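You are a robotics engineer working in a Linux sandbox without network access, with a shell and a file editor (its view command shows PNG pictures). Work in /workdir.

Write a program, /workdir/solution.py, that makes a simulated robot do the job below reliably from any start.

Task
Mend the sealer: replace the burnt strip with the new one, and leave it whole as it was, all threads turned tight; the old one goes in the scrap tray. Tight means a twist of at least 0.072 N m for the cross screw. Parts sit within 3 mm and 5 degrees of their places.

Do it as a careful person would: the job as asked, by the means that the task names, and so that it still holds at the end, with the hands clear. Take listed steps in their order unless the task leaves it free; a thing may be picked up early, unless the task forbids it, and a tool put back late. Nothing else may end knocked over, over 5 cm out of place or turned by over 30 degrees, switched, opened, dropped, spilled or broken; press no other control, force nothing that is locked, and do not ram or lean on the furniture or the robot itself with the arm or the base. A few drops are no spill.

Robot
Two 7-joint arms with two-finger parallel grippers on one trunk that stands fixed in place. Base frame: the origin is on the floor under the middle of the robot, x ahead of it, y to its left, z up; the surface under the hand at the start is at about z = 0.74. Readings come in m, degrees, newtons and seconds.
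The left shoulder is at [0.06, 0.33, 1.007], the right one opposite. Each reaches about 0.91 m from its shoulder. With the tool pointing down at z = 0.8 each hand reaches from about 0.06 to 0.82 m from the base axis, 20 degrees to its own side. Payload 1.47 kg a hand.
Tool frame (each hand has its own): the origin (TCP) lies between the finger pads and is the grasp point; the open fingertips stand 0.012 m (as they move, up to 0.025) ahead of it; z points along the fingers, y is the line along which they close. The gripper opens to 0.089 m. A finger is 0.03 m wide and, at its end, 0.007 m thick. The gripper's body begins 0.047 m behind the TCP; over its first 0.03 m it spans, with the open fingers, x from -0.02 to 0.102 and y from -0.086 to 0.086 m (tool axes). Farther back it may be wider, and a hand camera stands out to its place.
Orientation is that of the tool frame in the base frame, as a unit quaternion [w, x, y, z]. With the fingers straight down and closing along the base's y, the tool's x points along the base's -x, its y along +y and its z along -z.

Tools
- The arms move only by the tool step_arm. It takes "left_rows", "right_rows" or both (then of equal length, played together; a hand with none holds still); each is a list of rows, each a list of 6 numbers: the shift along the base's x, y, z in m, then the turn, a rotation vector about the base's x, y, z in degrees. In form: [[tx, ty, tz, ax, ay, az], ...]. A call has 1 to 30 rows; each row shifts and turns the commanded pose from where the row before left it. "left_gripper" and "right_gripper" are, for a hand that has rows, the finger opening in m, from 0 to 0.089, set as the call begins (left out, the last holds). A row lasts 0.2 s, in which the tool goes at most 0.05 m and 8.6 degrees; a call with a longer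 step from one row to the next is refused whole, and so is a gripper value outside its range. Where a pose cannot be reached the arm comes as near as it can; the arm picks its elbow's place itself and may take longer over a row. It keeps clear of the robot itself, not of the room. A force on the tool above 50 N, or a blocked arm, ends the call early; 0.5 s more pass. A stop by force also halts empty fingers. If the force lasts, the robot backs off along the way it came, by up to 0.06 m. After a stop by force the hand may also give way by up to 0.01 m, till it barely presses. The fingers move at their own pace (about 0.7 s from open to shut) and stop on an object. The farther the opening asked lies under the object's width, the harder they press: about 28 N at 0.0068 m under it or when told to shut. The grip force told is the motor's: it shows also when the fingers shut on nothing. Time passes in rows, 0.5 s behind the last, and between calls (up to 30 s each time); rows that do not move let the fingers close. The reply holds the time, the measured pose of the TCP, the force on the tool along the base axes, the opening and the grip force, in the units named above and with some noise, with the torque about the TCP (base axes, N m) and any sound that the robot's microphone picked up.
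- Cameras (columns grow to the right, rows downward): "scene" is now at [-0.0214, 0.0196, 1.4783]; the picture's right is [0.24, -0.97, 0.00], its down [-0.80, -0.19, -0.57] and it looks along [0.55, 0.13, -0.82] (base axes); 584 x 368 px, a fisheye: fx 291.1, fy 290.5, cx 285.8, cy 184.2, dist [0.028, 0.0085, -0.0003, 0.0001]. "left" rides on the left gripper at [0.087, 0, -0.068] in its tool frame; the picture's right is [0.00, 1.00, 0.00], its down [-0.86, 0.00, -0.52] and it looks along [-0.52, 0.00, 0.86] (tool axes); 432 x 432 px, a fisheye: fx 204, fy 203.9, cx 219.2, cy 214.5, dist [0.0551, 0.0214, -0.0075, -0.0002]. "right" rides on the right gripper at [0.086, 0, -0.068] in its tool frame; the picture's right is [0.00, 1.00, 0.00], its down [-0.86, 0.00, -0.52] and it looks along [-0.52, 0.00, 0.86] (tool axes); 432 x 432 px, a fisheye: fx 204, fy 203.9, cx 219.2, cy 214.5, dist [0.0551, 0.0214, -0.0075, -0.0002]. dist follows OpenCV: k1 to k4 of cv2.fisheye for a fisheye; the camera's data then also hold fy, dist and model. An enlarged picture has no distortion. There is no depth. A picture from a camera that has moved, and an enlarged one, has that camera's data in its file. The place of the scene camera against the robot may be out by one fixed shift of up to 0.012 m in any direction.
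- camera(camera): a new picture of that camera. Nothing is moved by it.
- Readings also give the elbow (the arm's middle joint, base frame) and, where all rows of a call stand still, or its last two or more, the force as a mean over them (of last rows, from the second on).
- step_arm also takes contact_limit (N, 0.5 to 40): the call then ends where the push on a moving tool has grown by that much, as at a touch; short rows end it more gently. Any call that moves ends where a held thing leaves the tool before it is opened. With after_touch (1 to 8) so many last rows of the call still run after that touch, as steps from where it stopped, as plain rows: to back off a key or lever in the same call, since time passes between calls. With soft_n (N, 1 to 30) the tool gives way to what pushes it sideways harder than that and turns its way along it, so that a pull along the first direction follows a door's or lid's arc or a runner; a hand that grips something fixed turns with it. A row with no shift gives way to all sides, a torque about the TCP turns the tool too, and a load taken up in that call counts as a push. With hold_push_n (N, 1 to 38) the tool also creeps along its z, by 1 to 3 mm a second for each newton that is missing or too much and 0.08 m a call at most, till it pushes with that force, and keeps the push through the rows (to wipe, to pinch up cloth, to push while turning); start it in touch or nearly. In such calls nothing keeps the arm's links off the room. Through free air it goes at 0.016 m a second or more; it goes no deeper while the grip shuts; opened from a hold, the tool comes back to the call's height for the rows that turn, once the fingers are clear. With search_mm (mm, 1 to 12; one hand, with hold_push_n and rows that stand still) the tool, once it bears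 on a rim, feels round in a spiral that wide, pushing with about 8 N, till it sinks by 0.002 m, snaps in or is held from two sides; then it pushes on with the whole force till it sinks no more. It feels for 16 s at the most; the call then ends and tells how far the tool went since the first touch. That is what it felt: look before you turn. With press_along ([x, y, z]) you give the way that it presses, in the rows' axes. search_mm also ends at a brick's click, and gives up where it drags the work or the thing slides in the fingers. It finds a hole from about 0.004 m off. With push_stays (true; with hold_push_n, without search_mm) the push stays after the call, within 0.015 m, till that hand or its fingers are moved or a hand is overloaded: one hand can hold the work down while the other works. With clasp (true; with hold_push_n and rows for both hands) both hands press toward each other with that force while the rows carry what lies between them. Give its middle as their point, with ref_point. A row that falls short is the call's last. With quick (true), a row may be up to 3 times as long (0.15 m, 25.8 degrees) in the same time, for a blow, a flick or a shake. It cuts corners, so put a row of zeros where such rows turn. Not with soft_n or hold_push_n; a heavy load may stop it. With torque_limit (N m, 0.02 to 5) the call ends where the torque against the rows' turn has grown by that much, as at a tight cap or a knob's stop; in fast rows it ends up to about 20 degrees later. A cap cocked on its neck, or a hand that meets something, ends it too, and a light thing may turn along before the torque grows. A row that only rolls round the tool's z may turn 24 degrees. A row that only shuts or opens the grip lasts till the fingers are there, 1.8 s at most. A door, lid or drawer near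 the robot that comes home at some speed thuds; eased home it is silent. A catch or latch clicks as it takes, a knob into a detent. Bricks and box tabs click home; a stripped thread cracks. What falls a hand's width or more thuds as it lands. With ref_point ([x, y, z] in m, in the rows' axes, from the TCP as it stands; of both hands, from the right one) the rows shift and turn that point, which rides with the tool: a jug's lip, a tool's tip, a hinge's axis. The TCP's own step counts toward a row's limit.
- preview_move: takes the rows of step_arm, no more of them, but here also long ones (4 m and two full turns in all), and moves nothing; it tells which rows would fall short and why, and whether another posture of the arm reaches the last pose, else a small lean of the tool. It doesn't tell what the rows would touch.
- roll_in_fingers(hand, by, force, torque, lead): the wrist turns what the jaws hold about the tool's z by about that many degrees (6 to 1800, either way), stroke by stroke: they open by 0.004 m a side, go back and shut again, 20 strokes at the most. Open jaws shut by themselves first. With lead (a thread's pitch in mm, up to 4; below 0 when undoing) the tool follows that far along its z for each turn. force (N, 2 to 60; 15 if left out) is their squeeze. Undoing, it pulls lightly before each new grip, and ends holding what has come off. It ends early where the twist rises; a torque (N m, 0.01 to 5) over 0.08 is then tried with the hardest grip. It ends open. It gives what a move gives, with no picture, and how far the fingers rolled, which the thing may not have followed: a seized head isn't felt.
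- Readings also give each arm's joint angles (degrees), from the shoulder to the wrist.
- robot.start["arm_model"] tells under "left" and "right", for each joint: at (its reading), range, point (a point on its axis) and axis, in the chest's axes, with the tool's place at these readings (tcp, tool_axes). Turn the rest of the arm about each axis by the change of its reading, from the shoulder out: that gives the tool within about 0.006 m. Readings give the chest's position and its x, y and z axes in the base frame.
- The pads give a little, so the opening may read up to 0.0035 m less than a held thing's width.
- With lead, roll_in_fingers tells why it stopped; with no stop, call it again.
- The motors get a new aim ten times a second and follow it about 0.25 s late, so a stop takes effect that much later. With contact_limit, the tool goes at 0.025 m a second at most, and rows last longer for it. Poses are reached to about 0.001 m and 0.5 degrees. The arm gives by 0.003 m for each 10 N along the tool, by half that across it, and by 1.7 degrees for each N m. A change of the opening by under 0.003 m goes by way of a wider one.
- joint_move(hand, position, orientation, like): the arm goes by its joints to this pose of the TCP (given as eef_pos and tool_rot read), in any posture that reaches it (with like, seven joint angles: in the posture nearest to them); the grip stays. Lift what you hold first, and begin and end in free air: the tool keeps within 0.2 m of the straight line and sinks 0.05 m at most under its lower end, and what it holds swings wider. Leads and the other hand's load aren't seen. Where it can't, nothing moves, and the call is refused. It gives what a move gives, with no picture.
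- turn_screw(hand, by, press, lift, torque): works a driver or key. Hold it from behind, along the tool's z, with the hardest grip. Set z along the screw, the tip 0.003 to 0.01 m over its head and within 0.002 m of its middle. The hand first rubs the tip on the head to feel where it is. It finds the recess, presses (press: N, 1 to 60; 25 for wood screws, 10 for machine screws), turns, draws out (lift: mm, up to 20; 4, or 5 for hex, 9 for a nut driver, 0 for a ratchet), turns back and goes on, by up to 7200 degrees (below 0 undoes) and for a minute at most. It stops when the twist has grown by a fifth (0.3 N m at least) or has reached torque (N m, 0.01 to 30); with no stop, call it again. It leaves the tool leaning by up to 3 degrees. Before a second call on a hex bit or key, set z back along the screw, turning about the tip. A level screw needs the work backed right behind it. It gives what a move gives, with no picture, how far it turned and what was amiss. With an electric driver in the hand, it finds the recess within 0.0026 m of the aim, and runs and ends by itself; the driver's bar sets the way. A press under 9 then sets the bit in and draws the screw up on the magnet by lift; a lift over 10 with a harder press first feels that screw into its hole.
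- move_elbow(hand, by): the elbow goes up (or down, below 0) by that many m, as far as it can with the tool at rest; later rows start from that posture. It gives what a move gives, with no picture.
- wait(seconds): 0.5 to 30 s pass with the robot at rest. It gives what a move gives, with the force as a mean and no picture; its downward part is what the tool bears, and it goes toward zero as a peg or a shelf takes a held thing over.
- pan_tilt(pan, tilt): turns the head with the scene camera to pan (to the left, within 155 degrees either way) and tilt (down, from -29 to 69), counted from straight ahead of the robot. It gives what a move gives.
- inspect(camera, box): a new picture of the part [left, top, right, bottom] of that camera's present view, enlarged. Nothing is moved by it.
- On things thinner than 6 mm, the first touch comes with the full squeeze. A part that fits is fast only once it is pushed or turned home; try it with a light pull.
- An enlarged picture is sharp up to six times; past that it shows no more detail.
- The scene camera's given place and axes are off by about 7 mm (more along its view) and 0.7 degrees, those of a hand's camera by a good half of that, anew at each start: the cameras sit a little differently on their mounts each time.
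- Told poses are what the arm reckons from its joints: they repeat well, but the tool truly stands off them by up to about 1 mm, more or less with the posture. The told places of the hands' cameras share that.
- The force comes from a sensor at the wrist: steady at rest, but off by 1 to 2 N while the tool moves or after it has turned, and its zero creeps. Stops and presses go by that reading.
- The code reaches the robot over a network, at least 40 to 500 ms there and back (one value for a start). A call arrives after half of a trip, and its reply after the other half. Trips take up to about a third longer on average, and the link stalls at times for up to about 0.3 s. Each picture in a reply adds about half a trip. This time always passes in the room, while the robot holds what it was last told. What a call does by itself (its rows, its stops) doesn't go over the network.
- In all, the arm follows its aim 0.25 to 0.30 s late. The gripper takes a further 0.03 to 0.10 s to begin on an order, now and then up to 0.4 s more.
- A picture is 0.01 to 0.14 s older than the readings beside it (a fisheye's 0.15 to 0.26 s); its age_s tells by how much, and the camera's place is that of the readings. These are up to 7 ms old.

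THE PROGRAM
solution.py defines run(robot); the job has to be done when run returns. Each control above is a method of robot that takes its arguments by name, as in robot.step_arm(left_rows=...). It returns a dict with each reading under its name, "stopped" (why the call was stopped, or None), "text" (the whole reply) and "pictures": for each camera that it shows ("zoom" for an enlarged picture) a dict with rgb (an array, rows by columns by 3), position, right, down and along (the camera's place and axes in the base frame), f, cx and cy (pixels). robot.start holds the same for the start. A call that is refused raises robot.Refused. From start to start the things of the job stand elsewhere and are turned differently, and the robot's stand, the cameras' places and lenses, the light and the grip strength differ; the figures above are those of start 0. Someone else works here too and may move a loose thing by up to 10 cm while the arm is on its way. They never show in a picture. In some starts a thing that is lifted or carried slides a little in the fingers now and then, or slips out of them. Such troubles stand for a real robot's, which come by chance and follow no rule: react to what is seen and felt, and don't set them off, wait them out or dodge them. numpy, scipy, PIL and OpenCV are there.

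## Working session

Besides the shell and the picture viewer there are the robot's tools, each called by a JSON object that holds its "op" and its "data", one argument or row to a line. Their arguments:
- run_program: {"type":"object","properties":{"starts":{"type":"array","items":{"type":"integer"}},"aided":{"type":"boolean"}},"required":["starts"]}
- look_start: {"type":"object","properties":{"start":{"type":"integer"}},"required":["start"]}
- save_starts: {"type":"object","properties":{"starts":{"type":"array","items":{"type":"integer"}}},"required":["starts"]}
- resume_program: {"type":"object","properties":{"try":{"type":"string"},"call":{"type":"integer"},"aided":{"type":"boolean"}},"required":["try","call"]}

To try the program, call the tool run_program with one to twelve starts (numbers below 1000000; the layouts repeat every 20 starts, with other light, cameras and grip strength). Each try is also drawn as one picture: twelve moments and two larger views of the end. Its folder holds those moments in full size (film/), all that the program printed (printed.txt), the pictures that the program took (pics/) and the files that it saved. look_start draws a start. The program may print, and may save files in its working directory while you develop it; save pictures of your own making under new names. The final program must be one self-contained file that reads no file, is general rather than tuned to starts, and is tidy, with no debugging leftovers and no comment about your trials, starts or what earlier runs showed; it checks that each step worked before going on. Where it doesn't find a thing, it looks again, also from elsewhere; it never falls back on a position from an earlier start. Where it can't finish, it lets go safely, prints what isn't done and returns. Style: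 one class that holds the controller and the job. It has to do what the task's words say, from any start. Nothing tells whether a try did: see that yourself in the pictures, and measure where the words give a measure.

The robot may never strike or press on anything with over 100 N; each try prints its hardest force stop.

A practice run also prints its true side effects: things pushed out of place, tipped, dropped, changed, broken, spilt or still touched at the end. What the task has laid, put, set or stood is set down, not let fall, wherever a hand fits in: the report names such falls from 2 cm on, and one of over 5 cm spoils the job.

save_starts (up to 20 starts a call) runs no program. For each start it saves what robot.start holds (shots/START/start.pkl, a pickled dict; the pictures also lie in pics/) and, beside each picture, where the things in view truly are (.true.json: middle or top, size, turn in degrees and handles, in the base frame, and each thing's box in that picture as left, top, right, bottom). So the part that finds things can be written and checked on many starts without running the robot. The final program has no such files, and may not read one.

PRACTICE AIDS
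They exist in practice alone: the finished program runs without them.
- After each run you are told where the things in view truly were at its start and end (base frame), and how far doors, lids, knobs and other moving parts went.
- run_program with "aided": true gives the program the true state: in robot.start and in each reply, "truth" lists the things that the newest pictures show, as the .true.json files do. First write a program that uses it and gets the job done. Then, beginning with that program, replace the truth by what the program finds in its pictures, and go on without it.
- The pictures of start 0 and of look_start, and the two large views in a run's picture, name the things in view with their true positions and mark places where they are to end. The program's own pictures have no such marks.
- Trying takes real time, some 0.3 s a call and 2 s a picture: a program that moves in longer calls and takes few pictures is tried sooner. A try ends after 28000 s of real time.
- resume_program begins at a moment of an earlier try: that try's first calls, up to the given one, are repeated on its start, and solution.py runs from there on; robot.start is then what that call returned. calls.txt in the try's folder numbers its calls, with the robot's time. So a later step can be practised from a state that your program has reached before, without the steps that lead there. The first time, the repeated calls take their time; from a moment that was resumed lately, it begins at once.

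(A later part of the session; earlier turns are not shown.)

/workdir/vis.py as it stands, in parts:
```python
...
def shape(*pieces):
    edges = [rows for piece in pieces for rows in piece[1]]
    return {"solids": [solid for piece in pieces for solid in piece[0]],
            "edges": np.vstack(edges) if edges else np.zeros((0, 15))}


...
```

```bash
cd /workdir && cat parts.py devjob.py
```

```text
# ---------------------------------------------------------------- the things (sizes in mm)
# A thing's y axis runs along it and its z axis points up. The sealer's own axes lie in the middle of
# its deck, y toward the hinge; the arm, the cover and the strips share them when they are in place.

COLOURS = {"blue": (-0.33, -0.27, -0.15), "black": (0.0, 0.0, -0.3), "red": (0.58, 0.0, -0.2),
           "orange": (0.19, 0.22, -0.09), "brown": (0.08, 0.05, -0.19), "wood": (0.12, 0.2, -0.13)}
BOTH = (-1, 1)
SCREW_HOLES = (-118, 118)
BOARD = ((-200, 330), (-470, 410))


def kind(pieces, rest, spots=(), paint=(), top=0, grip=None):
    """One kind of thing.

    rest: its pose when it lies on a level surface; spots: (x, y, z, size) of what is worth a close
    look; paint: (colour, half width, from y, to y) as it looks from above, at the height 'top';
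    grip: (width, how far the fingers stand toward the camera, z of their tips, the camera's side
    along y, or 0 where both ends are alike).
    """
    return SimpleNamespace(form=shape(*pieces), rest=rest, spots=spots, paint=paint, top=top, grip=grip)


def strip(colour):
    return kind([block((-8, 8), (-100, 100), (0, 8), 0.3), *(hole((0, 92 * s, 8), 2, 2.7, 1) for s in BOTH),
                 block((-1.5, 1.5), (-86.3, 86.3), (7, 8), 0, "z- x+y+ x+y- x-y+ x-y-")],
                np.eye(4), [(0, 88 * s, 8, 60) for s in BOTH],
                [(colour, 8, -100, 100), ("line", 1.5, -86, 86)], 8, (16, 0, 1.5, 0))


def screw(outward):
    """The fingers grip a screw off their middle, to keep clear of the cover's shoulder."""
    profile = [(-12, 2), (-11.5, 2.5), (0, 2.5), (0, 4.5), (2.9, 4.5), (4, 3.6)]
    return kind([lathe(2, (0, 0, 0), profile, [1, 3, 4, 5], [1, 3])], np.eye(4), [(0, 0, -2, 38)],
                [("line", 4.5, 0, 4), ("line", 2.5, -12, 0)], 4, (9, outward, 0.8, 1))


HOLDER = kind([lathe(2, (0, 0, 0), [(-16, 10), (0, 10)], [0, 1]), hole((0, 0, -1), 2, 2.7, 1)],
              shift(z=16 * MM), [(0, 0, 0, 45)], [("wood", 9.5, -9.5, 9.5)], 11)
KINDS = {
    "body": kind(
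        [block((-42, 42), (-170, 170), (-59, -14), 5), block((-34, 34), (-166, 166), (-14, 0), 0, "z-"),
         *(block((14 * s, 19 * s)[::s], (139, 165), (0, 44), 0.5, "x+y+ x-y+") for s in BOTH),
         block((-19, 19), (163.4, 169), (0, 36.5), 0.5, "z- x+y- x-y-"),
         block((-14, 14), (141.2, 163.4), (0, 20), 0.5, "x- x+ y+"),
         *(hole((19 * s, 152, 32), 0, 3.6, s) for s in BOTH), *(hole((0, y, 0), 2, 2.6, 1) for y in SCREW_HOLES),
         *(lathe(2, (0, 92 * s, 0), [(0, 1.9), (5, 1.9), (7.1, 1)], [2], [0]) for s in BOTH),
         lathe(2, (0, -150, 0), [(0, 7), (20, 7)], [1])],
        shift(z=62 * MM), [(0, 140, 20, 100), (0, -135, 0, 110)], [("blue", 50, -170, 170)], 50),
    "arm": kind(
        [block((-12.9, 12.9), (141, 163), (20.5, 43), 0.4), block((-12.9, 12.9), (-169.4, 141), (19.5, 44), 2.6),
         block((-17, 17), (-168, -78), (44, 58.5), 5.5), *(hole((12.9 * s, 152, 32), 0, 3.3, s) for s in BOTH)],
        shift(z=-16 * MM), [(0, 145, 43, 70), (0, -90, 52, 70), (0, -160, 52, 70)],
        [("blue", 15, -78, 163), ("black", 17, -168, -78)], 28, (25.8, 20, 24, -1)),
    "pin": kind(
        [lathe(1, (0, 0, 0), [(-17.3, 6.9), (-15.3, 9), (0, 9), (0, 3), (42.5, 3), (45, 1.2)], [0, 2], [1, 3, 4])],
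        shift(z=9 * MM), [(0, 12, 0, 75)], [("red", 9, -17, 0), ("line", 3, 0, 44)], 11, (18, 17.5, -6.5, -1)),
    "cover": kind(
        [block((-14, 14), (-104, 104), (0, 11.8), 0, "z- y+ y-"),
         *(block((-14, 14), (104 * s, 107.2 * s)[::s], (0, 12), 0, "z-") for s in BOTH),
         *(block((-14, 14), (107.2 * s, 128.8 * s)[::s], (0, 3), 0, "z-") for s in BOTH),
         *(hole((0, y, 3), 2, 3.3, 1) for y in SCREW_HOLES)],
        np.eye(4), [(0, 112 * s, 5, 65) for s in BOTH], [("orange", 14, -104, 104)], 12, (28, 12, 2.5, 0)),
    "burnt strip": strip("brown"),
    "new strip": strip("white"),
    "right screw": screw(-5.5),
    "left screw": screw(5.5),
    "driver": kind(
        [lathe(1, (0, 0, 0), [(-53, 8), (-46, 15), (-36.4, 16.1), (-5, 16.1), (10, 15.3), (24.9, 12.3), (31, 12.3), (42, 12.9),
                              (47, 12), (50.5, 7), (50.5, 3), (136.7, 3), (149.4, 2.8), (152.5, 0.4)],
               [2, 5, 11], [2, 3, 4, 6, 7, 10, 11, 12])],
        shift(z=15.2 * MM) @ turn(x=-3.8), [(0, 15, 0, 110), (0, 135, 0, 55)],
        [("black", 16, -36, 25), ("orange", 12, 25, 50), ("orange", 15, -52, -36), ("line", 3, 50, 150)], 17,
        (30.5, 28, -10, 1)),
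    "right holder": HOLDER,
    "left holder": HOLDER,
    "tray": kind(
        [*(line((42.5 * s, -112, 0), (42.5 * s, 112, 0)) for s in BOTH),
         *(line((-30, 125 * s, 0), (30, 125 * s, 0)) for s in BOTH), bulk((-42, 42), (-124, 124), (-20, -16)),
         *(bulk((39 * s, 42 * s)[::s], (-124, 124), (-20, 0)) for s in BOTH),
         *(bulk((-42, 42), (121 * s, 124 * s)[::s], (-20, 0)) for s in BOTH)],
        shift(z=20 * MM), [(0, 0, 0, 290)], [("red", 42, -125, 125)], 15),
    "leaflet": kind([bulk((0, 60), (-210, 210), (0, 295))], np.eye(4)),
    "board": kind([*(bulk((-160, -100), (y - 5, y + 5), (-62, -54)) for y in (210, 330)),
                   *(bulk((x - 2, x + 2), BOARD[1], (-74, -61)) for x in BOARD[0]),
                   *(bulk(BOARD[0], (y - 2, y + 2), (-74, -61)) for y in BOARD[1])], np.eye(4)),
}

# Where the parts belong, in the sealer's axes.
PLACES = {"arm": np.eye(4), "cover": np.eye(4), "burnt strip": np.eye(4), "new strip": np.eye(4),
          "pin": shift(-20.5 * MM, 152 * MM, 32 * MM) @ turn(z=-90),
          "right screw": shift(0, SCREW_HOLES[0] * MM, 3 * MM), "left screw": shift(0, SCREW_HOLES[1] * MM, 3 * MM)}
THREAD = 5 * MM


def fingertips(opening):
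    """How far (mm) the fingertips stand ahead of the TCP; the fingers swing on links."""
    return np.sqrt(55 ** 2 - (opening / 2 - 9) ** 2) - 29.9


def gripper(opening, camera=False):
    half, tip = opening / 2, fingertips(opening)
    pieces = [bulk((-27, 27), (-50, 50), (-170, -47))]
    for s in BOTH:
        for x, inner, outer, z in ((14.6, 0, 7, (-45, 0)), (12, 3, 12, (-45, -14)), (16, 3, 25, (-70, -42))):
            pieces.append(bulk((-x, x), ((half + inner) * s, (half + outer) * s)[::s], np.add(z, tip)))
        pieces.append(bulk((-16, 16), ((half / 2 + 8) * s, (half + 42) * s)[::s], (-75, tip - 58)))
    if camera:
        pieces += [bulk((27, 104), (-25, 25), (-110, -50)), bulk((-45, 45), (-45, 45), (-260, -100))]
    return shape(*pieces)


def finger_edges(opening):
    """The outline of the fingers' ends, as their own camera sees it."""
    half, tip = opening / 2, fingertips(opening)
    return shape(*(piece for s in BOTH for piece in (
        line((-9, (half - 0.1) * s, tip - 2.8), (9, (half - 0.1) * s, tip - 2.8), (0, -s, 0)),
        line((-13.4, (half - 0.1) * s, tip - 30), (-13.4, (half - 0.1) * s, tip - 8), (0, -s, 0)),
        line((15, (half + 6.85) * s, tip - 13), (15, (half + 6.85) * s, tip - 5), (1, 0, 0)),
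        line((13.9, (half + 2.8) * s, tip - 1), (13.9, (half + 6.6) * s, tip - 1), (1, 0, 0)))))


# ================================================================ DEV HOOKS
import pickle, time, os, traceback
np.set_printoptions(precision=2, suppress=True, linewidth=200)
def overlay(view, form, seen, covers):
    im = np.ascontiguousarray(view['image'][:, :, ::-1]).astype(np.uint8)
    pts, px, n, sc = expected_edges(view, form, seen, covers)
    if len(pts):
        off, cl = find_edges(view, px, n, np.maximum(0.4 * sc, 1.9))
        for u, o, c, s in zip(px, off, cl, sc):
            cv2.circle(im, tuple(int(round(v * 4)) for v in u), 4, (0, 255, 0) if c > .3 and abs(o) < 2 * np.hypot(.4, .12 * s) else (255, 0, 255), -1, cv2.LINE_AA, 2)
    return cv2.resize(im, (400, 400)), len(pts)
class DevJob(Job):
    def __init__(s, robot):
        s.f = open('log.txt', 'w', buffering=1); s.n = 0; s.t0 = time.time(); s.first = 0; s.nfit = 0
        os.makedirs('fits', exist_ok=True)
        if RESUME:
            s.robot = robot; d = pickle.load(open(RESUME, 'rb')); s.__dict__.update(d)
            for t in s.things.values(): t.kind = KINDS[t.name]
            for name, model in KINDS.items(): s.things.setdefault(name, SimpleNamespace(name=name, kind=model, pose=None, hand=None, grip=None, last=None))
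            fresh = Job.__new__(Job); s.note(robot.start)
        else: super().__init__(robot)
    def log(s, *a): print(f"{s.n:4d} {s.reading.get('time_s', 0):6.0f}", *a, file=s.f)
    def call(s, control, **k):
        s.n += 1
        r = super().call(control, **k)
        if control not in ('camera', 'inspect'):
            h = k.get('hand') or ('left' if 'left_rows' in k else 'right'); T = s.tool[h]
            extra = ' | '.join(l for l in r['text'].split('\n') if l and not l.startswith(('time_s', 'left_', 'right_', 'left joints', 'right joints', 'chest', 'head pan')))
            extra = extra.replace("the commanded pose now lies on the row's line, as far along as the tool got", '').replace('the force on the tool changed by as much as was asked', 'TOUCH')
            s.log('  ', control[:5], h[0], len(k.get(h + '_rows', ())), np.round(T[:3, 3] * 1000, 1), np.round(rotvec(T @ DOWN), 1), 'F', r[h + '_ft_force'], 'w', round(s.opening(h), 1), [round(q) for q in r[h + '_joint angles']] if control != 'step_arm' or len(k[h + '_rows']) > 9 else '', extra[:400])
            if control == 'turn_screw': s.log('  turn', {a: b for a, b in r.items() if not a.startswith(('left', 'right', 'chest', 'head', 'text', 'pictures', 'truth'))})
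        return r
    def match(s, thing, views, doubt, span=None):
        pose, mark = super().match(thing, views, doubt, span); s.nfit += 1
        b = s.things['body'].pose
        s.log(f'fit{s.nfit}', thing.name, 'H' if thing.hand else '', f'{mark:.2f}', 'moved', apart(thing.pose, pose), 'at', apart(b, pose) if b is not None and thing.name != 'body' else apart(np.eye(4), pose))
        if (mark < SAVE_BELOW) and views:
            ims = [overlay(v, thing.kind.form, inv(v['pose']) @ pose, s.covers(v, thing)) for v in views]
            ims = [i for i, n in ims if n > 2][-5:] or [ims[0][0]]
            cv2.imwrite(f'fits/{s.nfit}.jpg', np.hstack(ims))
            if mark < KEEP_BELOW:
                pickle.dump(dict(name=thing.name, pose=thing.pose, doubt=doubt, span=span, views=[{**v, 'image': v['image'].astype(np.float16)} for v in views], covers=[s.covers(v, thing) for v in views]), open(f'fits/{s.nfit}.pkl', 'wb'))
        return pose, mark
    def calibrate(s, hand):
        super().calibrate(hand); s.log('CAL', hand, s.correction[hand], apart(np.eye(4), s.things['body'].pose))
    def steps(s):
        L = super().steps(); s.titles = [t for t, _ in L]
        return L[s.first:LAST]
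    def attempt(s, title, step):
        if title in getattr(s, 'titles', ()):
            k = s.titles.index(title); s.log('STEP', k, title, f'real {time.time() - s.t0:.0f}')
            d = {a: b for a, b in s.__dict__.items() if a not in ('robot', 'f', 't0')}; d['first'] = k
            d['things'] = {n: SimpleNamespace(**{**t.__dict__, 'kind': None}) for n, t in s.things.items()}
            if not os.path.exists(f'state{k}.pkl'): pickle.dump(d, open(f'state{k}.pkl', 'wb'))
        def logged():
            try: step()
            except RuntimeError as e: s.log('TROUBLE', e); raise
        return super().attempt(title, logged)
    def let_go(s):
        if LETGO: super().let_go()
def run(robot):
    j = DevJob(robot)
    try: j.run()
    except Exception: j.log(traceback.format_exc()); raise
    if LAST and LAST < len(j.titles): j.attempt(j.titles[LAST], lambda: None)
    j.log('END', f'real {time.time() - j.t0:.0f}')
```

```bash
cd /workdir && sed -n 1,370p job.py
```

```text
# ---------------------------------------------------------------- the job

TABLE = 0.74
SIDE = {"left": 1, "right": -1}
OTHER = {"left": "right", "right": "left"}
DOWN = turn(y=180)
POSTURE = [62, -60, -28, 120, -30, 110, -58]
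TWIST = 0.12

# How far a thing may lie from where it is believed to be: mm and degrees, in its own axes.
AT_REST = np.array([4, 4, 0.7, 0, 0, 3])
ANY_WAY = np.array([4, 4, 4, 4, 4, 3])
STEADY = np.array([0.7, 0.7, 0.4, 0, 0, 0.1])
IN_FINGERS = np.array([3, 0.3, 2, 0.4, 2, 0.4])

# The driver: where the hands meet over the sealer, and the left hand's grip on it from behind.
MEETING = shift(0, -0.02, 1.04) @ turn(z=180) @ turn(x=-45)
FROM_BEHIND = shift(y=-24 * MM) @ turn(x=-90)
BIT = shift(y=152.5 * MM)


class Job:
    """Holds the controller and does the job. A step that goes wrong raises RuntimeError and is tried anew."""

    def __init__(self, robot):
        self.robot = robot
        self.things = {name: SimpleNamespace(name=name, kind=model, pose=None, hand=None, grip=None, last=None)
                       for name, model in KINDS.items()}
        self.reading, self.tool = {}, {}
        self.note(robot.start)
        self.cameras = {name: make_view(picture) for name, picture in robot.start["pictures"].items()}
        self.mount = {hand: inv(self.tool[hand]) @ self.cameras[hand]["told"] for hand in SIDE}
        self.shoulder = {hand: np.add(robot.start["chest position"], robot.start["arm_model"][hand]["point"][0])
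                         for hand in SIDE}
        self.correction = {}
        self.driver_home = None

    def steps(self):
        return [("find the sealer and the tools", self.survey),
                ("pull the hinge pin", lambda: self.take_off("left", "pin", (-20, 275, -90))),
                ("lift off the arm", lambda: self.take_off("left", "arm", (-105, 0, 0))),
                ("lay the new strip ready", self.lay_ready),
                ("undo the right screw", lambda: self.undo("right screw")),
                ("undo the left screw", lambda: self.undo("left screw")),
                ("stand the right screw in its holder", lambda: self.stow("right screw", "right holder")),
                ("stand the left screw in its holder", lambda: self.stow("left screw", "left holder")),
                ("lift off the cover", lambda: self.take_off("right", "cover", (92, 0, 0))),
                ("lay the burnt strip in the scrap tray", self.scrap),
                ("set the new strip on its pegs", lambda: self.install("right", "new strip")),
                ("set the cover on", lambda: self.install("right", "cover")),
                ("set the left screw in", lambda: self.install("right", "left screw")),
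                ("set the right screw in", lambda: self.install("right", "right screw")),
                ("tighten the left screw", lambda: self.tighten("left screw")),
                ("tighten the right screw", lambda: self.tighten("right screw")),
                ("put the driver back", self.put_driver_back),
                ("set the arm in its fork", lambda: self.install("left", "arm")),
                ("push the hinge pin in", lambda: self.install("left", "pin")),
                ("clear the hands", self.clear_hands)]

    def run(self):
        steps = self.steps()
        for number, (title, step) in enumerate(steps):
            trouble = self.attempt(title, step)
            if trouble:
                self.let_go()
                print(f"Gave up: {trouble}. Not done: {'; '.join(title for title, _ in steps[number:])}.")
                return
        print("The sealer is mended.")

    def attempt(self, title, step):
        """Tries a step a few times; gives the last trouble, or None once it has worked."""
        trouble = None
        for _ in range(5):
            try:
                if trouble:
                    self.recover()
                step()
                return None
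            except RuntimeError as error:
                trouble = str(error)
                print(f"Trying to {title}: {trouble}.")
        return trouble

    # ------------------------------------------------------------ the controller

    def call(self, control, **arguments):
        try:
            reply = getattr(self.robot, control)(**arguments)
        except self.robot.Refused as refusal:
            raise RuntimeError(f"{control} was refused ({refusal})") from refusal
        self.note(reply)
        return reply

    def note(self, reply):
        """Takes in the readings, and notices a thing that has left the fingers."""
        self.reading.update({key: value for key, value in reply.items() if key != "pictures"})
        for hand in SIDE:
            if hand + "_eef_pos" in reply:
                pose = shift(*reply[hand + "_eef_pos"])
                pose[:3, :3] = Rotation.from_quat(np.roll(reply[hand + "_tool_rot"], -1)).as_matrix()
                self.set_tool(hand, pose)
                thing = self.held(hand)
                if thing and self.opening(hand) < 0.45 * thing.kind.grip[0]:
                    self.lose(thing)

    def set_tool(self, hand, pose):
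        self.tool[hand] = pose
        thing = self.held(hand)
        if thing:
            thing.pose = pose @ inv(thing.grip)

    def held(self, hand):
        return next((thing for thing in self.things.values() if thing.hand == hand), None)

    def lose(self, thing):
        thing.last, thing.pose, thing.hand = thing.pose, None, None

    def opening(self, hand):
        return self.reading[hand + "_opening"] / MM

    def act(self, side, control, **arguments):
        """A call that must not cost the hand on that side what it holds."""
        thing = self.held(side)
        reply = self.call(control, **arguments)
        if thing and thing.hand != side:
            raise RuntimeError(f"the {thing.name} slipped out of the fingers")
        return reply

    def set_fingers(self, hand, opening):
        self.act(hand, "step_arm", **{hand + "_rows": [[0.0] * 6], hand + "_gripper": min(opening, 89) * MM})

    def wrist_angle(self, hand, goal, spin):
        """About where the wrist's last joint ends up if the tool gets to the goal by that turn."""
        now, then = (np.degrees(np.arctan2(*(pose[:3, 3] - self.shoulder[hand])[1::-1])) for pose in (self.tool[hand], goal))
        return self.reading[hand + "_joint angles"][6] + SIDE[hand] * (spin[2] - (then - now))

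    def spin(self, hand, goal):
        """The turn to the goal: the long way round where the wrist cannot go the short one."""
        short = rotvec(goal @ inv(self.tool[hand]))
        long = short - 360 * unit(short)
        ends = [abs(self.wrist_angle(hand, goal, way)) for way in (short, long)]
        return long if ends[0] > max(170, ends[1]) and abs(short[2]) > 0.9 * np.linalg.norm(short) > 20 else short

    def glide(self, hand, goal, pace=0.03, touch=None):
        """A straight move by rows of 'pace' m. With 'touch' (N) it tells whether a touch has ended it."""
        way, spin = goal[:3, 3] - self.tool[hand][:3, 3], self.spin(hand, goal)
        count = int(max(np.linalg.norm(way) / pace, np.linalg.norm(spin) / min(400 * pace, 7))) + 1
        row = [float(value) for value in np.r_[way, spin] / count]
        options = {"contact_limit": touch} if touch else {}
        for done in range(0, count, 30):
            stop = self.act(hand, "step_arm", **{hand + "_rows": [row] * min(30, count - done)}, **options)["stopped"]
            if stop and touch and "force" in stop:
                return True
            if stop:
                raise RuntimeError(f"the {hand} arm stopped ({stop})")
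        miss = apart(self.tool[hand], goal)
        if np.linalg.norm(miss[:3]) > 6 or np.linalg.norm(miss[3:]) > 4:
            raise RuntimeError(f"the {hand} arm fell short of its aim")
        return False

    def settle(self, hand, goal):
        """Small moves, till the tool is right at the goal."""
        for _ in range(4):
            miss = apart(self.tool[hand], goal)
            if np.linalg.norm(miss[:3]) < 0.25 and np.linalg.norm(miss[3:]) < 0.15:
                return
            self.glide(hand, goal, 0.005)

    def rise(self, hand, by):
        if self.glide(hand, raised(self.tool[hand], by), 0.004, touch=10):
            raise RuntimeError(f"the {hand} hand is held down")

    def bumps(self, points, margin, but=()):
        return any(touches(apply(inv(thing.pose), points), thing.kind.form, margin) for thing in self.things.values()
                   if thing.pose is not None and thing.name not in but)

    def travel(self, hand, goal):
        """Goes to the goal: up, across at the least height that clears everything, and down."""
        start, thing = self.tool[hand], self.held(hand)
        points = filling(gripper(self.opening(hand), camera=True))
        if thing:
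            points = np.vstack([points, apply(inv(thing.grip), filling(thing.kind.form))])
        way, spin = goal[:3, 3] - start[:3, 3], self.spin(hand, goal)
        if np.linalg.norm(way[:2]) > 0.004 or np.linalg.norm(spin) > 3:
            height = max(start[2, 3], goal[2, 3])
            for share in np.linspace(0, 1, 3 + int(np.linalg.norm(way) / 0.02 + np.linalg.norm(spin) / 8)):
                pose = turn(*spin * share) @ start
                pose[:3, 3] = *(start[:2, 3] + way[:2] * share), height
                while height < 1.15 and self.bumps(apply(pose, points), 0.012, [thing.name] if thing else []):
                    pose[2, 3] = height = height + 0.01
            if height > start[2, 3] + 0.002:
                self.glide(hand, raised(start, height - start[2, 3]))
            self.glide(hand, raised(goal, height - goal[2, 3]))
        if np.abs(apart(self.tool[hand], goal)).max() > 1.5:
            self.glide(hand, goal, 0.02)

    def restore_posture(self, hand, goal):
        """Goes by the joints to a goal in free air, into the posture with the elbow out."""
        like = list(POSTURE)
        like[6] += float((SIDE[hand] * heading(goal) + 90) % 360 - 180)
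        quaternion = np.roll(Rotation.from_matrix(goal[:3, :3]).as_quat(), 1)
        self.act(hand, "joint_move", hand=hand, position=goal[:3, 3].tolist(), orientation=quaternion.tolist(), like=like)

    def stand_by(self, hand):
        """Takes a hand out of the way; the driver stays over the board."""
        goal = shift(0.33, 0.5 * SIDE[hand], 1.05) @ turn(z=90 * SIDE[hand]) @ DOWN
        if self.held(hand):
            goal = self.on_board(-50, 350 * SIDE[hand], 90 * SIDE[hand], 240) @ DOWN
        if np.abs(apart(self.tool[hand], goal)).max() > 10:
            self.travel(hand, goal)
            if self.reading[hand + "_joint angles"][0] < 20:
                self.restore_posture(hand, goal)

    def reaches(self, hand, pose):
        wrist = apply(pose, (0, 0, -0.27))
        return 0.195 < np.linalg.norm((wrist - self.shoulder[hand])[:2]) < 0.7

    def on_board(self, x, y, angle=0.0, z=0.0):
        """A pose on the board, from mm and degrees in the sealer's axes."""
        return self.things["body"].pose @ shift(x * MM, y * MM, (z - 62) * MM) @ turn(z=angle)

    # ------------------------------------------------------------ seeing

    def camera_pose(self, camera):
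        told = self.tool[camera] @ self.mount[camera] if camera in SIDE else self.cameras[camera]["told"]
        return nudge(told, self.correction.get(camera, np.zeros(6)))

    def snap(self, camera, point=None, size=None):
        """A picture: the whole view, or an enlarged one of 'size' m round a point (None if out of view)."""
        if point is None:
            view = self.cameras[camera] = make_view(self.call("camera", camera=camera)["pictures"][camera])
        else:
            whole, near = self.cameras[camera], apply(inv(self.camera_pose(camera)), point)
            middle, (rows, columns) = project(whole, near), whole["image"].shape[:2]
            if near[2] < 0.02 or not inside(whole, middle, 8):
                return None
            half = np.clip(whole["lens"]["f"] * size / 2 / np.linalg.norm(near), 30, 0.33 * rows)
            middle = np.clip(middle, half, (columns - half, rows - half))
            box = [int(value) for value in np.r_[middle - half, middle + half]]
            view = make_view(self.call("inspect", camera=camera, box=box)["pictures"]["zoom"])
        if camera in SIDE:
            self.set_tool(camera, view["told"] @ inv(self.mount[camera]))
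        view["pose"] = self.camera_pose(camera)
        view["hands"] = [(gripper(self.opening(hand), hand != camera), self.tool[hand]) for hand in SIDE]
        return view

    def covers(self, view, but, margin=0.0):
        """What may hide a thing in a view: the hands and the other things."""
        others = [(thing.kind.form, thing.pose, margin - 0.3 * MM) for thing in self.things.values()
                  if thing.pose is not None and thing is not but]
        hands = [(form, pose, margin + 0.3 * MM) for form, pose in view["hands"]]
        return [(form, inv(view["pose"]) @ pose, grown) for form, pose, grown in hands + others]

    def look(self, camera, *things):
        """Enlarged pictures of the things' telling spots, and the whole view if a thing is long."""
        views = [self.snap(camera)] if any(len(thing.kind.spots) > 1 for thing in things) else []
        palm = inv(self.tool[camera]) if camera in SIDE else None
        for thing in things:
            for *spot, size in thing.kind.spots:
                point = apply(thing.pose, np.multiply(spot, MM))
                if palm is None or not hidden(apply(palm, [point]), self.mount[camera][:3, 3], gripper(89)["solids"][:1], 0)[0]:
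                    views.append(self.snap(camera, point, size * MM))
        return [view for view in views if view]

    def match(self, thing, views, doubt, span=None):
        """The pose near the believed one in which a thing best matches the views, and its mark."""
        terms = [(view, thing.kind.form, inv(view["pose"]) @ thing.pose, self.covers(view, thing)) for view in views]
        by, mark = best_nudge(terms, doubt, span)
        return thing.pose @ by, mark

    def measure(self, thing, views, doubt=AT_REST, span=(15, 15, 0, 0, 0, 6)):
        """Brings a thing's pose up to date; tells whether it was seen."""
        pose, mark = self.match(thing, views, doubt, span)
        if mark >= PASSABLE:
            thing.pose = pose
            if thing.hand:
                thing.grip = inv(pose) @ self.tool[thing.hand]
        return mark >= PASSABLE

    def measure_held(self, thing, views):
        axes = np.round(np.abs(thing.grip[:3, :3]))
        doubt, span = ((np.reshape(sizes, (2, 3)) @ axes.T).ravel() for sizes in (IN_FINGERS, (14, 0, 9, 0, 12, 0)))
        if not self.measure(thing, views, doubt, span):
            raise RuntimeError(f"the {thing.name} cannot be made out in the fingers")

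    def spot(self, thing, camera, view):
        """Looks for a thing all over one view, then closely at the likeliest places."""
        model, body = thing.kind, self.things["body"]
        level = TABLE + 0.012 if body.pose is None else self.on_board(0, 0)[2, 3]
        cell = np.clip(min(half for _, half, _, _ in model.paint) / 6, 1.5, 4)
        best = None, PASSABLE
        found = sightings(view, model.paint, level + model.top * MM, cell, self.covers(view, thing, 0.005))
        for score, x, y, angle in found:
            if score < max(0.5, 0.7 * found[0][0]) or best[1] > SURE:
                break
            thing.pose = shift(x, y, level) @ model.rest
            size = 2.5 * max(max(-low, high) for _, _, low, high in model.paint) + 50
            close = self.snap(camera, thing.pose[:3, 3], size * MM)
            for way in (0, 180) if close else ():
                thing.pose = shift(x, y, level) @ turn(z=angle + way) @ model.rest
                result = self.match(thing, [close], AT_REST, (10 * cell, 6 * cell, 0, 0, 0, 5))
                best = max(best, result, key=lambda pair: pair[1])
        thing.pose = best[0]
        return thing.pose is not None

    def viewpoints(self, thing):
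        """Goes from one place to look from to the next; yields the camera and a view."""
        for hand in SIDE:
            self.stand_by(hand)
        near = [] if thing.last is None else [(thing.last[:3, 3], 0.4)]
        for point, size in near + [((0.45, y, TABLE), 0.62) for y in (0.02, -0.23, 0.27)]:
            yield "scene", self.snap("scene", point, size)
        for x, y in [point[:2] for point, _ in near] + [(0.36, 0.3), (0.36, -0.25), (0.4, 0.03), (0.55, -0.2)]:
            for hand in sorted(SIDE, key=lambda side: -SIDE[side] * y):
                goal = shift(x, y, TABLE + 0.28) @ turn(z=90 * SIDE[hand]) @ DOWN
                if self.reaches(hand, goal) and not self.held(hand):
                    self.travel(hand, goal)
                    yield hand, self.snap(hand)
                    self.stand_by(hand)

    def search(self, thing):
        if thing.pose is not None:
            self.lose(thing)
        if not any(view and self.spot(thing, camera, view) for camera, view in self.viewpoints(thing)):
            raise RuntimeError(f"the {thing.name} is nowhere to be seen")

    def survey(self):
        self.call("pan_tilt", pan=0, tilt=56)
        self.snap("scene")
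        self.search(self.things["body"])
        for name in ("arm", "pin", "cover", "burnt strip", "left screw", "right screw"):
            self.things[name].pose = self.things["body"].pose @ PLACES[name]
        self.carry_along(self.things["body"].pose)
        self.prepare("left")
        self.stand_by("left")
        self.calibrate_head()
        for name in ("tray", "driver", "new strip", "left holder", "right holder"):
            self.search(self.things[name])

    def carry_along(self, old):
        """After the sealer's pose has been corrected: what is on it or fixed beside it follows."""
        body = self.things["body"].pose
        for name, place in PLACES.items():
            thing = self.things[name]
            if thing.pose is not None and not thing.hand and np.abs(apart(old @ place, thing.pose)).max() < 7:
                thing.pose = body @ inv(old) @ thing.pose
        self.things["board"].pose = body
        self.things["leaflet"].pose = self.on_board(136, 170) @ turn(y=25)

    def measure_body(self, views, doubt=STEADY, span=None):
        body = self.things["body"]
        old, seen = body.pose, self.measure(body, views, doubt, span)
        self.carry_along(old)
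        return seen

    def calibrate_head(self):
        body = self.things["body"]
        true = body.pose
        pose, mark = self.match(body, self.look("scene", body), AT_REST * 3, (30, 30, 0, 0, 0, 3))
        if mark >= PASSABLE:
            self.correction["scene"] = apart(self.cameras["scene"]["told"], true @ inv(pose) @ self.camera_pose("scene"))

    def calibrate(self, hand):
        """Finds how a hand's camera truly sits, from its fingers and from the sealer seen from three sides."""
        body, side = self.things["body"], SIDE[hand]
        self.set_fingers(hand, 45)
        self.travel(hand, self.on_board(-60, 200 * side, 90 * side, 190) @ DOWN)
        close, fingers = self.snap(hand, self.tool[hand][:3, 3], 0.11), finger_edges(self.opening(hand))
```

```bash
cd /workdir && sed -n 371,720p job.py
```

```text
        seen = inv(self.mount[hand])
        by, _ = best_nudge([(close, fingers, seen, [])], (4, 4, 4, 0, 0, 0), (9, 9, 7, 0, 0, 0))
        self.correction[hand] = apart(self.mount[hand], inv(seen @ by))
        views = []
        for x, y, angle in ((0, 200, 90), (0, 140, 0), (-20, 140, 180), (0, -60, 90)):
            self.travel(hand, self.on_board(x, y * side, angle * side, 190) @ DOWN)
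            views += self.look(hand, body)
            if not self.measure_body(views, (8, 8, 3, 0, 0, 3), (25, 25, 0, 0, 0, 3)):
                raise RuntimeError(f"the {hand} camera cannot make out the sealer")
        first, old = self.correction[hand], body.pose
        terms = [(view, body.kind.form, lambda n, told=view["told"]: inv(nudge(told, first + n[:6])) @ nudge(old, n[6:]),
                  self.covers(view, body)) for view in views]
        terms.append((close, fingers, lambda n: inv(nudge(self.mount[hand], first + n[:6])), []))
        numbers, mark = adjust(terms, [2, 2, 2, 0.5, 0.5, 0.5, 2, 2, 2, 0.05, 0.05, 0.5], (3, 2.5, 2, 1.5, 1, 0.6, 0.4))
        if mark < PASSABLE:
            raise RuntimeError(f"the {hand} camera's views of the sealer disagree")
        self.correction[hand] = first + numbers[:6]
        body.pose = nudge(old, numbers[6:] * (1, 1, 1, 0, 0, 1))
        self.carry_along(old)

    def prepare(self, hand):
        """Makes a hand ready to work: the other one out of its way, its camera calibrated."""
        self.stand_by(OTHER[hand])
        if hand not in self.correction:
            try:
                self.calibrate(hand)
            except RuntimeError:
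                self.correction.pop(hand, None)
                raise

    # ------------------------------------------------------------ picking and placing

    def choose_grip(self, hand, thing):
        """The tool's pose in the thing's axes for a grip from above, or None if the hand cannot get there."""
        width, along, tips, side = thing.kind.grip
        if side == 0:
            side = -SIDE[hand]
            if abs(heading(thing.pose)) > 90:
                thing.pose = thing.pose @ turn(z=180)
        offsets = (0, 15, -15, 30, -30, 50, -50) if thing.name in ("arm", "cover", "new strip", "burnt strip") else (0,)
        grips = [shift(0, (along * side + offset) * MM, (tips + fingertips(width)) * MM) @ turn(z=-90 * side) @ DOWN
                 for offset in offsets]
        grips = [grip for grip in grips if self.reaches(hand, thing.pose @ grip)]
        points = filling(gripper(width + 11, camera=True))
        roomy = (grip for grip in grips if not self.bumps(apply(thing.pose @ grip, points), 0, [thing.name]))
        return next(roomy, grips[0] if grips else None)

    def pick(self, hand, thing):
        """Ends with the thing in the hand's fingers, not yet lifted."""
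        for _ in range(6):
            if thing.hand == hand:
                return
            if thing.pose is None:
                self.search(thing)
            if self.held(hand):
                self.put_driver_back()
            self.prepare(hand)
            grip = self.choose_grip(hand, thing)
            if grip is None:
                self.relay(OTHER[hand], thing)
            else:
                self.reach_for(hand, thing, grip)
        if thing.hand != hand:
            raise RuntimeError(f"the {thing.name} could not be gripped")

    def reach_for(self, hand, thing, grip):
        """One go at gripping a thing. It is looked at on the way down, since it may have been moved."""
        width = thing.kind.grip[0]
        top = max(span[2, 1] for span, _ in thing.kind.form["solids"][:2]) - thing.kind.grip[2] * MM
        self.travel(hand, raised(thing.pose @ grip, top + 0.05))
        self.set_fingers(hand, width + (11 if width < 10 else 16))
        for height, play in ((top + 0.05, 15), (top + 0.004, 3), (0, 1.5)):
            goal = raised(thing.pose @ grip, height)
            if height < top:
                self.settle(hand, raised(goal, top + 0.004))
            touched = height < top + 0.05 and self.glide(hand, goal, 0.004 if height else 0.0015, touch=3.5)
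            blocked = touched and self.tool[hand][2, 3] > goal[2, 3] + 0.002
            if touched:
                self.rise(hand, 0.001)
            seen = self.measure(thing, self.look(hand, thing))
            if blocked or not seen or np.abs(apart(goal, raised(thing.pose @ grip, height))).max() > play:
                self.glide(hand, raised(self.tool[hand], top + 0.05 - height), 0.01)
                if not seen and not self.spot(thing, hand, self.snap(hand)):
                    thing.last = goal
                return
        self.set_fingers(hand, 0)
        if abs(self.opening(hand) - width) > (1.5 if width < 10 else 3.5):
            self.set_fingers(hand, width + 11)
            self.rise(hand, top + 0.02)
            return
        self.take_hold(hand, thing)

    def take_hold(self, hand, thing):
        """The shut fingers have drawn the thing to their middle."""
        held = inv(self.tool[hand]) @ thing.pose
        held[1, 3] = 0
        thing.hand, thing.grip = hand, inv(held)

    def in_place(self, thing, within):
        place = self.things["body"].pose @ PLACES[thing.name]
        if thing.pose is None:
            return False
        off = apart(place, thing.pose)
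        if thing.kind.grip[3] == 0 and abs(heading(inv(place) @ thing.pose)) > 90:
            off = apart(place, thing.pose @ turn(z=180))
        return np.linalg.norm(off[:3]) < within and np.linalg.norm(off[3:]) < 3 + within

    def lift(self, hand, thing):
        """Picks a thing up and draws it clear of where it was."""
        self.pick(hand, thing)
        if thing.name == "pin" and thing.pose[2, 3] > self.things["body"].pose[2, 3] and self.in_place(thing, 45):
            out = self.things["body"].pose @ PLACES["pin"] @ shift(y=-0.05)
            if self.glide(hand, shift(*(out - thing.pose)[:3, 3]) @ self.tool[hand], 0.003, touch=20):
                raise RuntimeError("the pin is stuck")
        else:
            self.rise(hand, 0.03 if thing.name == "arm" else 0.018)

    def place(self, hand, thing, base, offset, way, exact):
        """Brings the held thing to base.pose @ offset, the last stretch from 'way' (mm, in its axes), and lets go."""
        def aim(share):
            return base.pose @ offset @ shift(*np.multiply(way, share * MM)) @ thing.grip

        def sight():
            views = self.look(hand, thing, *([base] if exact else []))
            self.measure_held(thing, views)
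            if exact and not (self.measure_body(views) if base.name == "body" else self.measure(base, views)):
                raise RuntimeError(f"the {base.name} is not to be seen from the {hand} hand")

        self.travel(hand, raised(aim(1), 0.035))
        sight()
        self.glide(hand, raised(aim(1), 0.035), 0.01)
        length = np.linalg.norm(way)
        if self.glide(hand, aim(1), 0.004, touch=4):
            raise RuntimeError(f"something is in the way of the {thing.name}")
        for _ in range(4 if exact else 1):
            self.settle(hand, aim(1))
            sight()
            if np.abs(apart(self.tool[hand] @ inv(thing.grip), aim(1) @ inv(thing.grip)) * (1, 1, 0.6, 0.5, 0.3, 2)).max() < 0.35:
                break
        self.settle(hand, aim(1))
        self.glide(hand, aim(-(1 if exact else 4) / length), 0.0012, touch=10 if thing.name == "pin" else 4)
        short = -apart(aim(0) @ inv(thing.grip), thing.pose)[:3] @ way / -length
        if short > (1.3 if exact else 4):
            self.glide(hand, shift(*(aim(1) - aim(short / length))[:3, 3]) @ self.tool[hand], 0.003)
            raise RuntimeError(f"the {thing.name} stopped {short:.1f} mm short of its place")
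        self.release(hand, thing)

    def release(self, hand, thing):
        width = thing.kind.grip[0]
        thing.hand = None
        self.set_fingers(hand, width + 4)
        self.set_fingers(hand, width + 10)
        self.rise(hand, 0.03)
        self.glide(hand, raised(self.tool[hand], 0.025))
        if not self.measure(thing, self.look(hand, thing)):
            self.lose(thing)
            raise RuntimeError(f"the {thing.name} is not where it was let go")

    def set_down(self, hand, thing, wish, hands):
        """Lays the held thing on the board: on the free spot nearest to the wish that those hands reach."""
        own = np.vstack([filling(thing.kind.form), apply(thing.grip, filling(gripper(thing.kind.grip[0] + 16, True)))])
        body = self.things["body"]
        ticks = np.arange(-0.2, 0.21, 0.01)
        for x, y in sorted(((x, y) for x in ticks for y in ticks), key=lambda step: np.hypot(*step)):
            goal = shift(x, y) @ wish
            corners = apply(inv(body.pose) @ goal, filling(thing.kind.form))[:, :2] / MM
            on_board = (corners > np.array(BOARD)[:, 0] + 12).all() and (corners < np.array(BOARD)[:, 1] - 12).all()
            if on_board and all(self.reaches(one, goal @ thing.grip) for one in hands) \
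                    and not self.bumps(apply(goal, own), 0.006, [thing.name]):
                return self.place(hand, thing, body, inv(body.pose) @ goal, (0, 0, 10), False)
        raise RuntimeError(f"there is no room for the {thing.name}")

    def relay(self, hand, thing):
        """One hand lays a thing where both can reach it."""
        if thing.hand != hand and self.choose_grip(hand, thing) is None:
            raise RuntimeError(f"the {thing.name} lies out of reach")
        self.lift(hand, thing)
        self.set_down(hand, thing, self.on_board(-155, 0, -90 * (thing.name == "pin")) @ thing.kind.rest, SIDE)

    # ------------------------------------------------------------ the steps

    def take_off(self, hand, name, wish):
        thing = self.things[name]
        if thing.pose is None:
            self.search(thing)
        if thing.hand or thing.pose[2, 3] > (self.on_board(0, 0) @ thing.kind.rest)[2, 3] + 0.02:
            self.lift(hand, thing)
            self.set_down(hand, thing, self.on_board(*wish) @ thing.kind.rest, [hand])

    def lay_ready(self):
        """The right hand will fit the new strip while the left one keeps the driver."""
        thing = self.things["new strip"]
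        if thing.pose is None:
            self.search(thing)
        if thing.hand or apart(self.things["body"].pose, thing.pose)[1] > 120:
            self.relay("left", thing)

    def stow(self, name, holder):
        screw, holder = self.things[name], self.things[holder]
        self.lift("right", screw)
        holder.pose = shift(*(holder.pose - self.things["body"].pose)[:3, 3]) @ self.things["body"].pose
        self.place("right", screw, holder, np.eye(4), (0, 0, 16), True)

    def scrap(self):
        thing, tray = self.things["burnt strip"], self.things["tray"]
        self.lift("right", thing)
        self.travel("right", raised(tray.pose, 0.05) @ thing.grip)
        if not self.measure(tray, [self.snap("right")]):
            self.search(tray)
        if abs(heading(tray.pose)) > 90:
            tray.pose = tray.pose @ turn(z=180)
        self.place("right", thing, tray, shift(z=-16 * MM), (0, 0, 10), False)

    def install(self, hand, name):
        thing = self.things[name]
        loose = shift(z=THREAD) if "screw" in name else np.eye(4)
        way = {"pin": (0, -48, 0), "arm": (0, 0, 28), "cover": (0, 0, 13)}.get(name, (0, 0, 10))
        self.lift(hand, thing)
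        self.place(hand, thing, self.things["body"], PLACES[name] @ loose, way, True)
        if not self.in_place(thing, 6.5 if "screw" in name else 1.8):
            raise RuntimeError(f"the {name} does not sit right")

    def hand_over(self, giver):
        """Passes the driver to the other hand: the left one holds it from behind, the right one by its neck."""
        driver, taker = self.things["driver"], OTHER[giver]
        meeting = shift(self.things["body"].pose[0, 3]) @ MEETING
        aside = shift(meeting[0, 3] - 0.03, -0.26, 1.02) @ turn(z=90) @ DOWN
        grip = FROM_BEHIND if taker == "left" else shift(0, 0.028, 0.014) @ turn(z=-90) @ DOWN
        self.travel("right", aside)
        self.travel(giver, meeting @ driver.grip)
        self.measure_held(driver, self.look(giver, driver))
        self.glide(giver, meeting @ driver.grip, 0.01)
        self.set_fingers(taker, 58)
        self.travel(taker, driver.pose @ grip @ shift(z=-0.09))
        for back, pace in ((0.05, 0.004), (0.0, 0.003)):
            if not self.measure(driver, self.look(taker, driver), np.array([2, 2, 2, 0.7, 0, 0.7]), (8, 8, 0, 0, 0, 0)):
                raise RuntimeError(f"the {taker} hand cannot make out the driver")
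            if self.glide(taker, driver.pose @ grip @ shift(z=-back), pace, touch=5):
                raise RuntimeError("the hands met wrongly")
        self.settle(taker, driver.pose @ grip)
        self.set_fingers(taker, 0)
        if driver.hand != giver or abs(self.opening(taker) - 30.5) > 4.5:
            self.set_fingers(taker, 58)
            raise RuntimeError(f"the {taker} hand missed the driver")
        self.take_hold(taker, driver)
        self.set_fingers(giver, 58)
        self.glide(giver, self.tool[giver] @ shift(z=-0.1), 0.015)
        self.travel("right", aside)

    def fetch_driver(self):
        driver = self.things["driver"]
        if driver.hand != "left":
            self.prepare("left")
            self.pick("right", driver)
            if self.driver_home is None:
                self.driver_home = driver.pose
            self.rise("right", 0.03)
            self.hand_over("right")
        self.prepare("left")

    def put_driver_back(self):
        driver = self.things["driver"]
        if driver.hand == "left":
            self.hand_over("left")
        self.lift("right", driver)
        self.stand_by("left")
        self.set_down("right", driver, self.driver_home, ["right"])

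    def sight_screw(self, screw):
        """Holds the driver over a screw and measures both; gives how high the screw stands (m)."""
        driver, seat = self.things["driver"], PLACES[screw.name]
        self.travel("left", self.over_screw(screw, 0.02))
        views = self.look("left", driver, screw, self.things["cover"])
        self.measure_held(driver, views)
        self.measure_body(views)
        height = apart(self.things["body"].pose @ seat, screw.pose)[2] * MM
        screw.pose = self.things["body"].pose @ seat @ shift(z=height)
        if not self.measure(screw, views, np.array([0.3, 0.3, 3, 0, 0, 0]), (0, 0, 5, 0, 0, 0)):
            raise RuntimeError(f"the {screw.name} is not to be seen in its hole")
        return apart(self.things["body"].pose @ seat, screw.pose)[2] * MM

    def over_screw(self, screw, gap):
        """The left tool's pose, upright, that has the driver's tip that far over the screw's head."""
        upright = turn(z=heading(self.things["body"].pose) + 90) @ DOWN
        tip = (upright @ inv(self.things["driver"].grip) @ BIT)[:3, 3]
        return shift(*apply(screw.pose, (0, 0, 0.004 + gap)) - tip) @ upright

    def drive(self, screw, **options):
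        """One spell of turning a screw; gives why it ended, and how high the screw then stands."""
        goal = self.over_screw(screw, 0.0055)
        self.settle("left", raised(goal, 0.0145))
        if self.glide("left", goal, 0.002, touch=4):
            self.rise("left", 0.005)
        reply = self.act("left", "turn_screw", hand="left", press=10, lift=4, **options)
        self.rise("left", 0.03)
        self.glide("left", raised(self.tool["left"], 0.06))
        self.restore_posture("left", self.over_screw(screw, 0.09))
        return reply["stopped"] or "", self.sight_screw(screw)

    def undo(self, name):
        screw = self.things[name]
        self.fetch_driver()
        self.sight_screw(screw)
        for _ in range(15):
            why, height = self.drive(screw, by=-7200)
            if "no further" in why and height > 0.6 * THREAD:
                return
        raise RuntimeError(f"the {name} does not come loose")

    def tighten(self, name):
        screw = self.things[name]
        self.fetch_driver()
        self.sight_screw(screw)
        for _ in range(15):
            why, height = self.drive(screw, by=7200, torque=TWIST)
            if ("twist" in why or "torque" in why) and height < 0.3 * THREAD:
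                return
        raise RuntimeError(f"the {name} does not get tight")

    def clear_hands(self):
        for hand in SIDE:
            self.stand_by(hand)

    def recover(self):
        """After a trouble: an empty hand opens and backs away."""
        for hand in SIDE:
            if not self.held(hand) and self.tool[hand][2, 2] > -0.9:
                self.glide(hand, self.tool[hand] @ shift(z=-0.08), 0.015)

    def let_go(self):
        """Sets down whatever is still held, and takes the hands away."""
        for hand in SIDE:
            thing = self.held(hand)
            if thing and thing.name == "driver":
                self.attempt("put the driver back", self.put_driver_back)
            elif thing:
                self.attempt(f"set down the {thing.name}",
                             lambda: self.set_down(hand, thing, self.on_board(-100, 0) @ thing.kind.rest, [hand]))
        self.attempt("clear the hands", self.clear_hands)


def run(robot):
    Job(robot).run()
```

```bash
cd /workdir; python3 -c "
import cv2,numpy as np
a=[cv2.imread(f'runs/018_start0/fits/{i}.jpg') for i in (2,3,4)]
print([x.shape for x in a])
w=max(x.shape[1] for x in a)
cv2.imwrite('/tmp/o.png',np.vstack([np.pad(x,((0,0),(0,w-x.shape[1]),(0,0))) for x in a]))"
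```

```text
[(400, 400, 3), (400, 400, 3), (400, 400, 3)]
```

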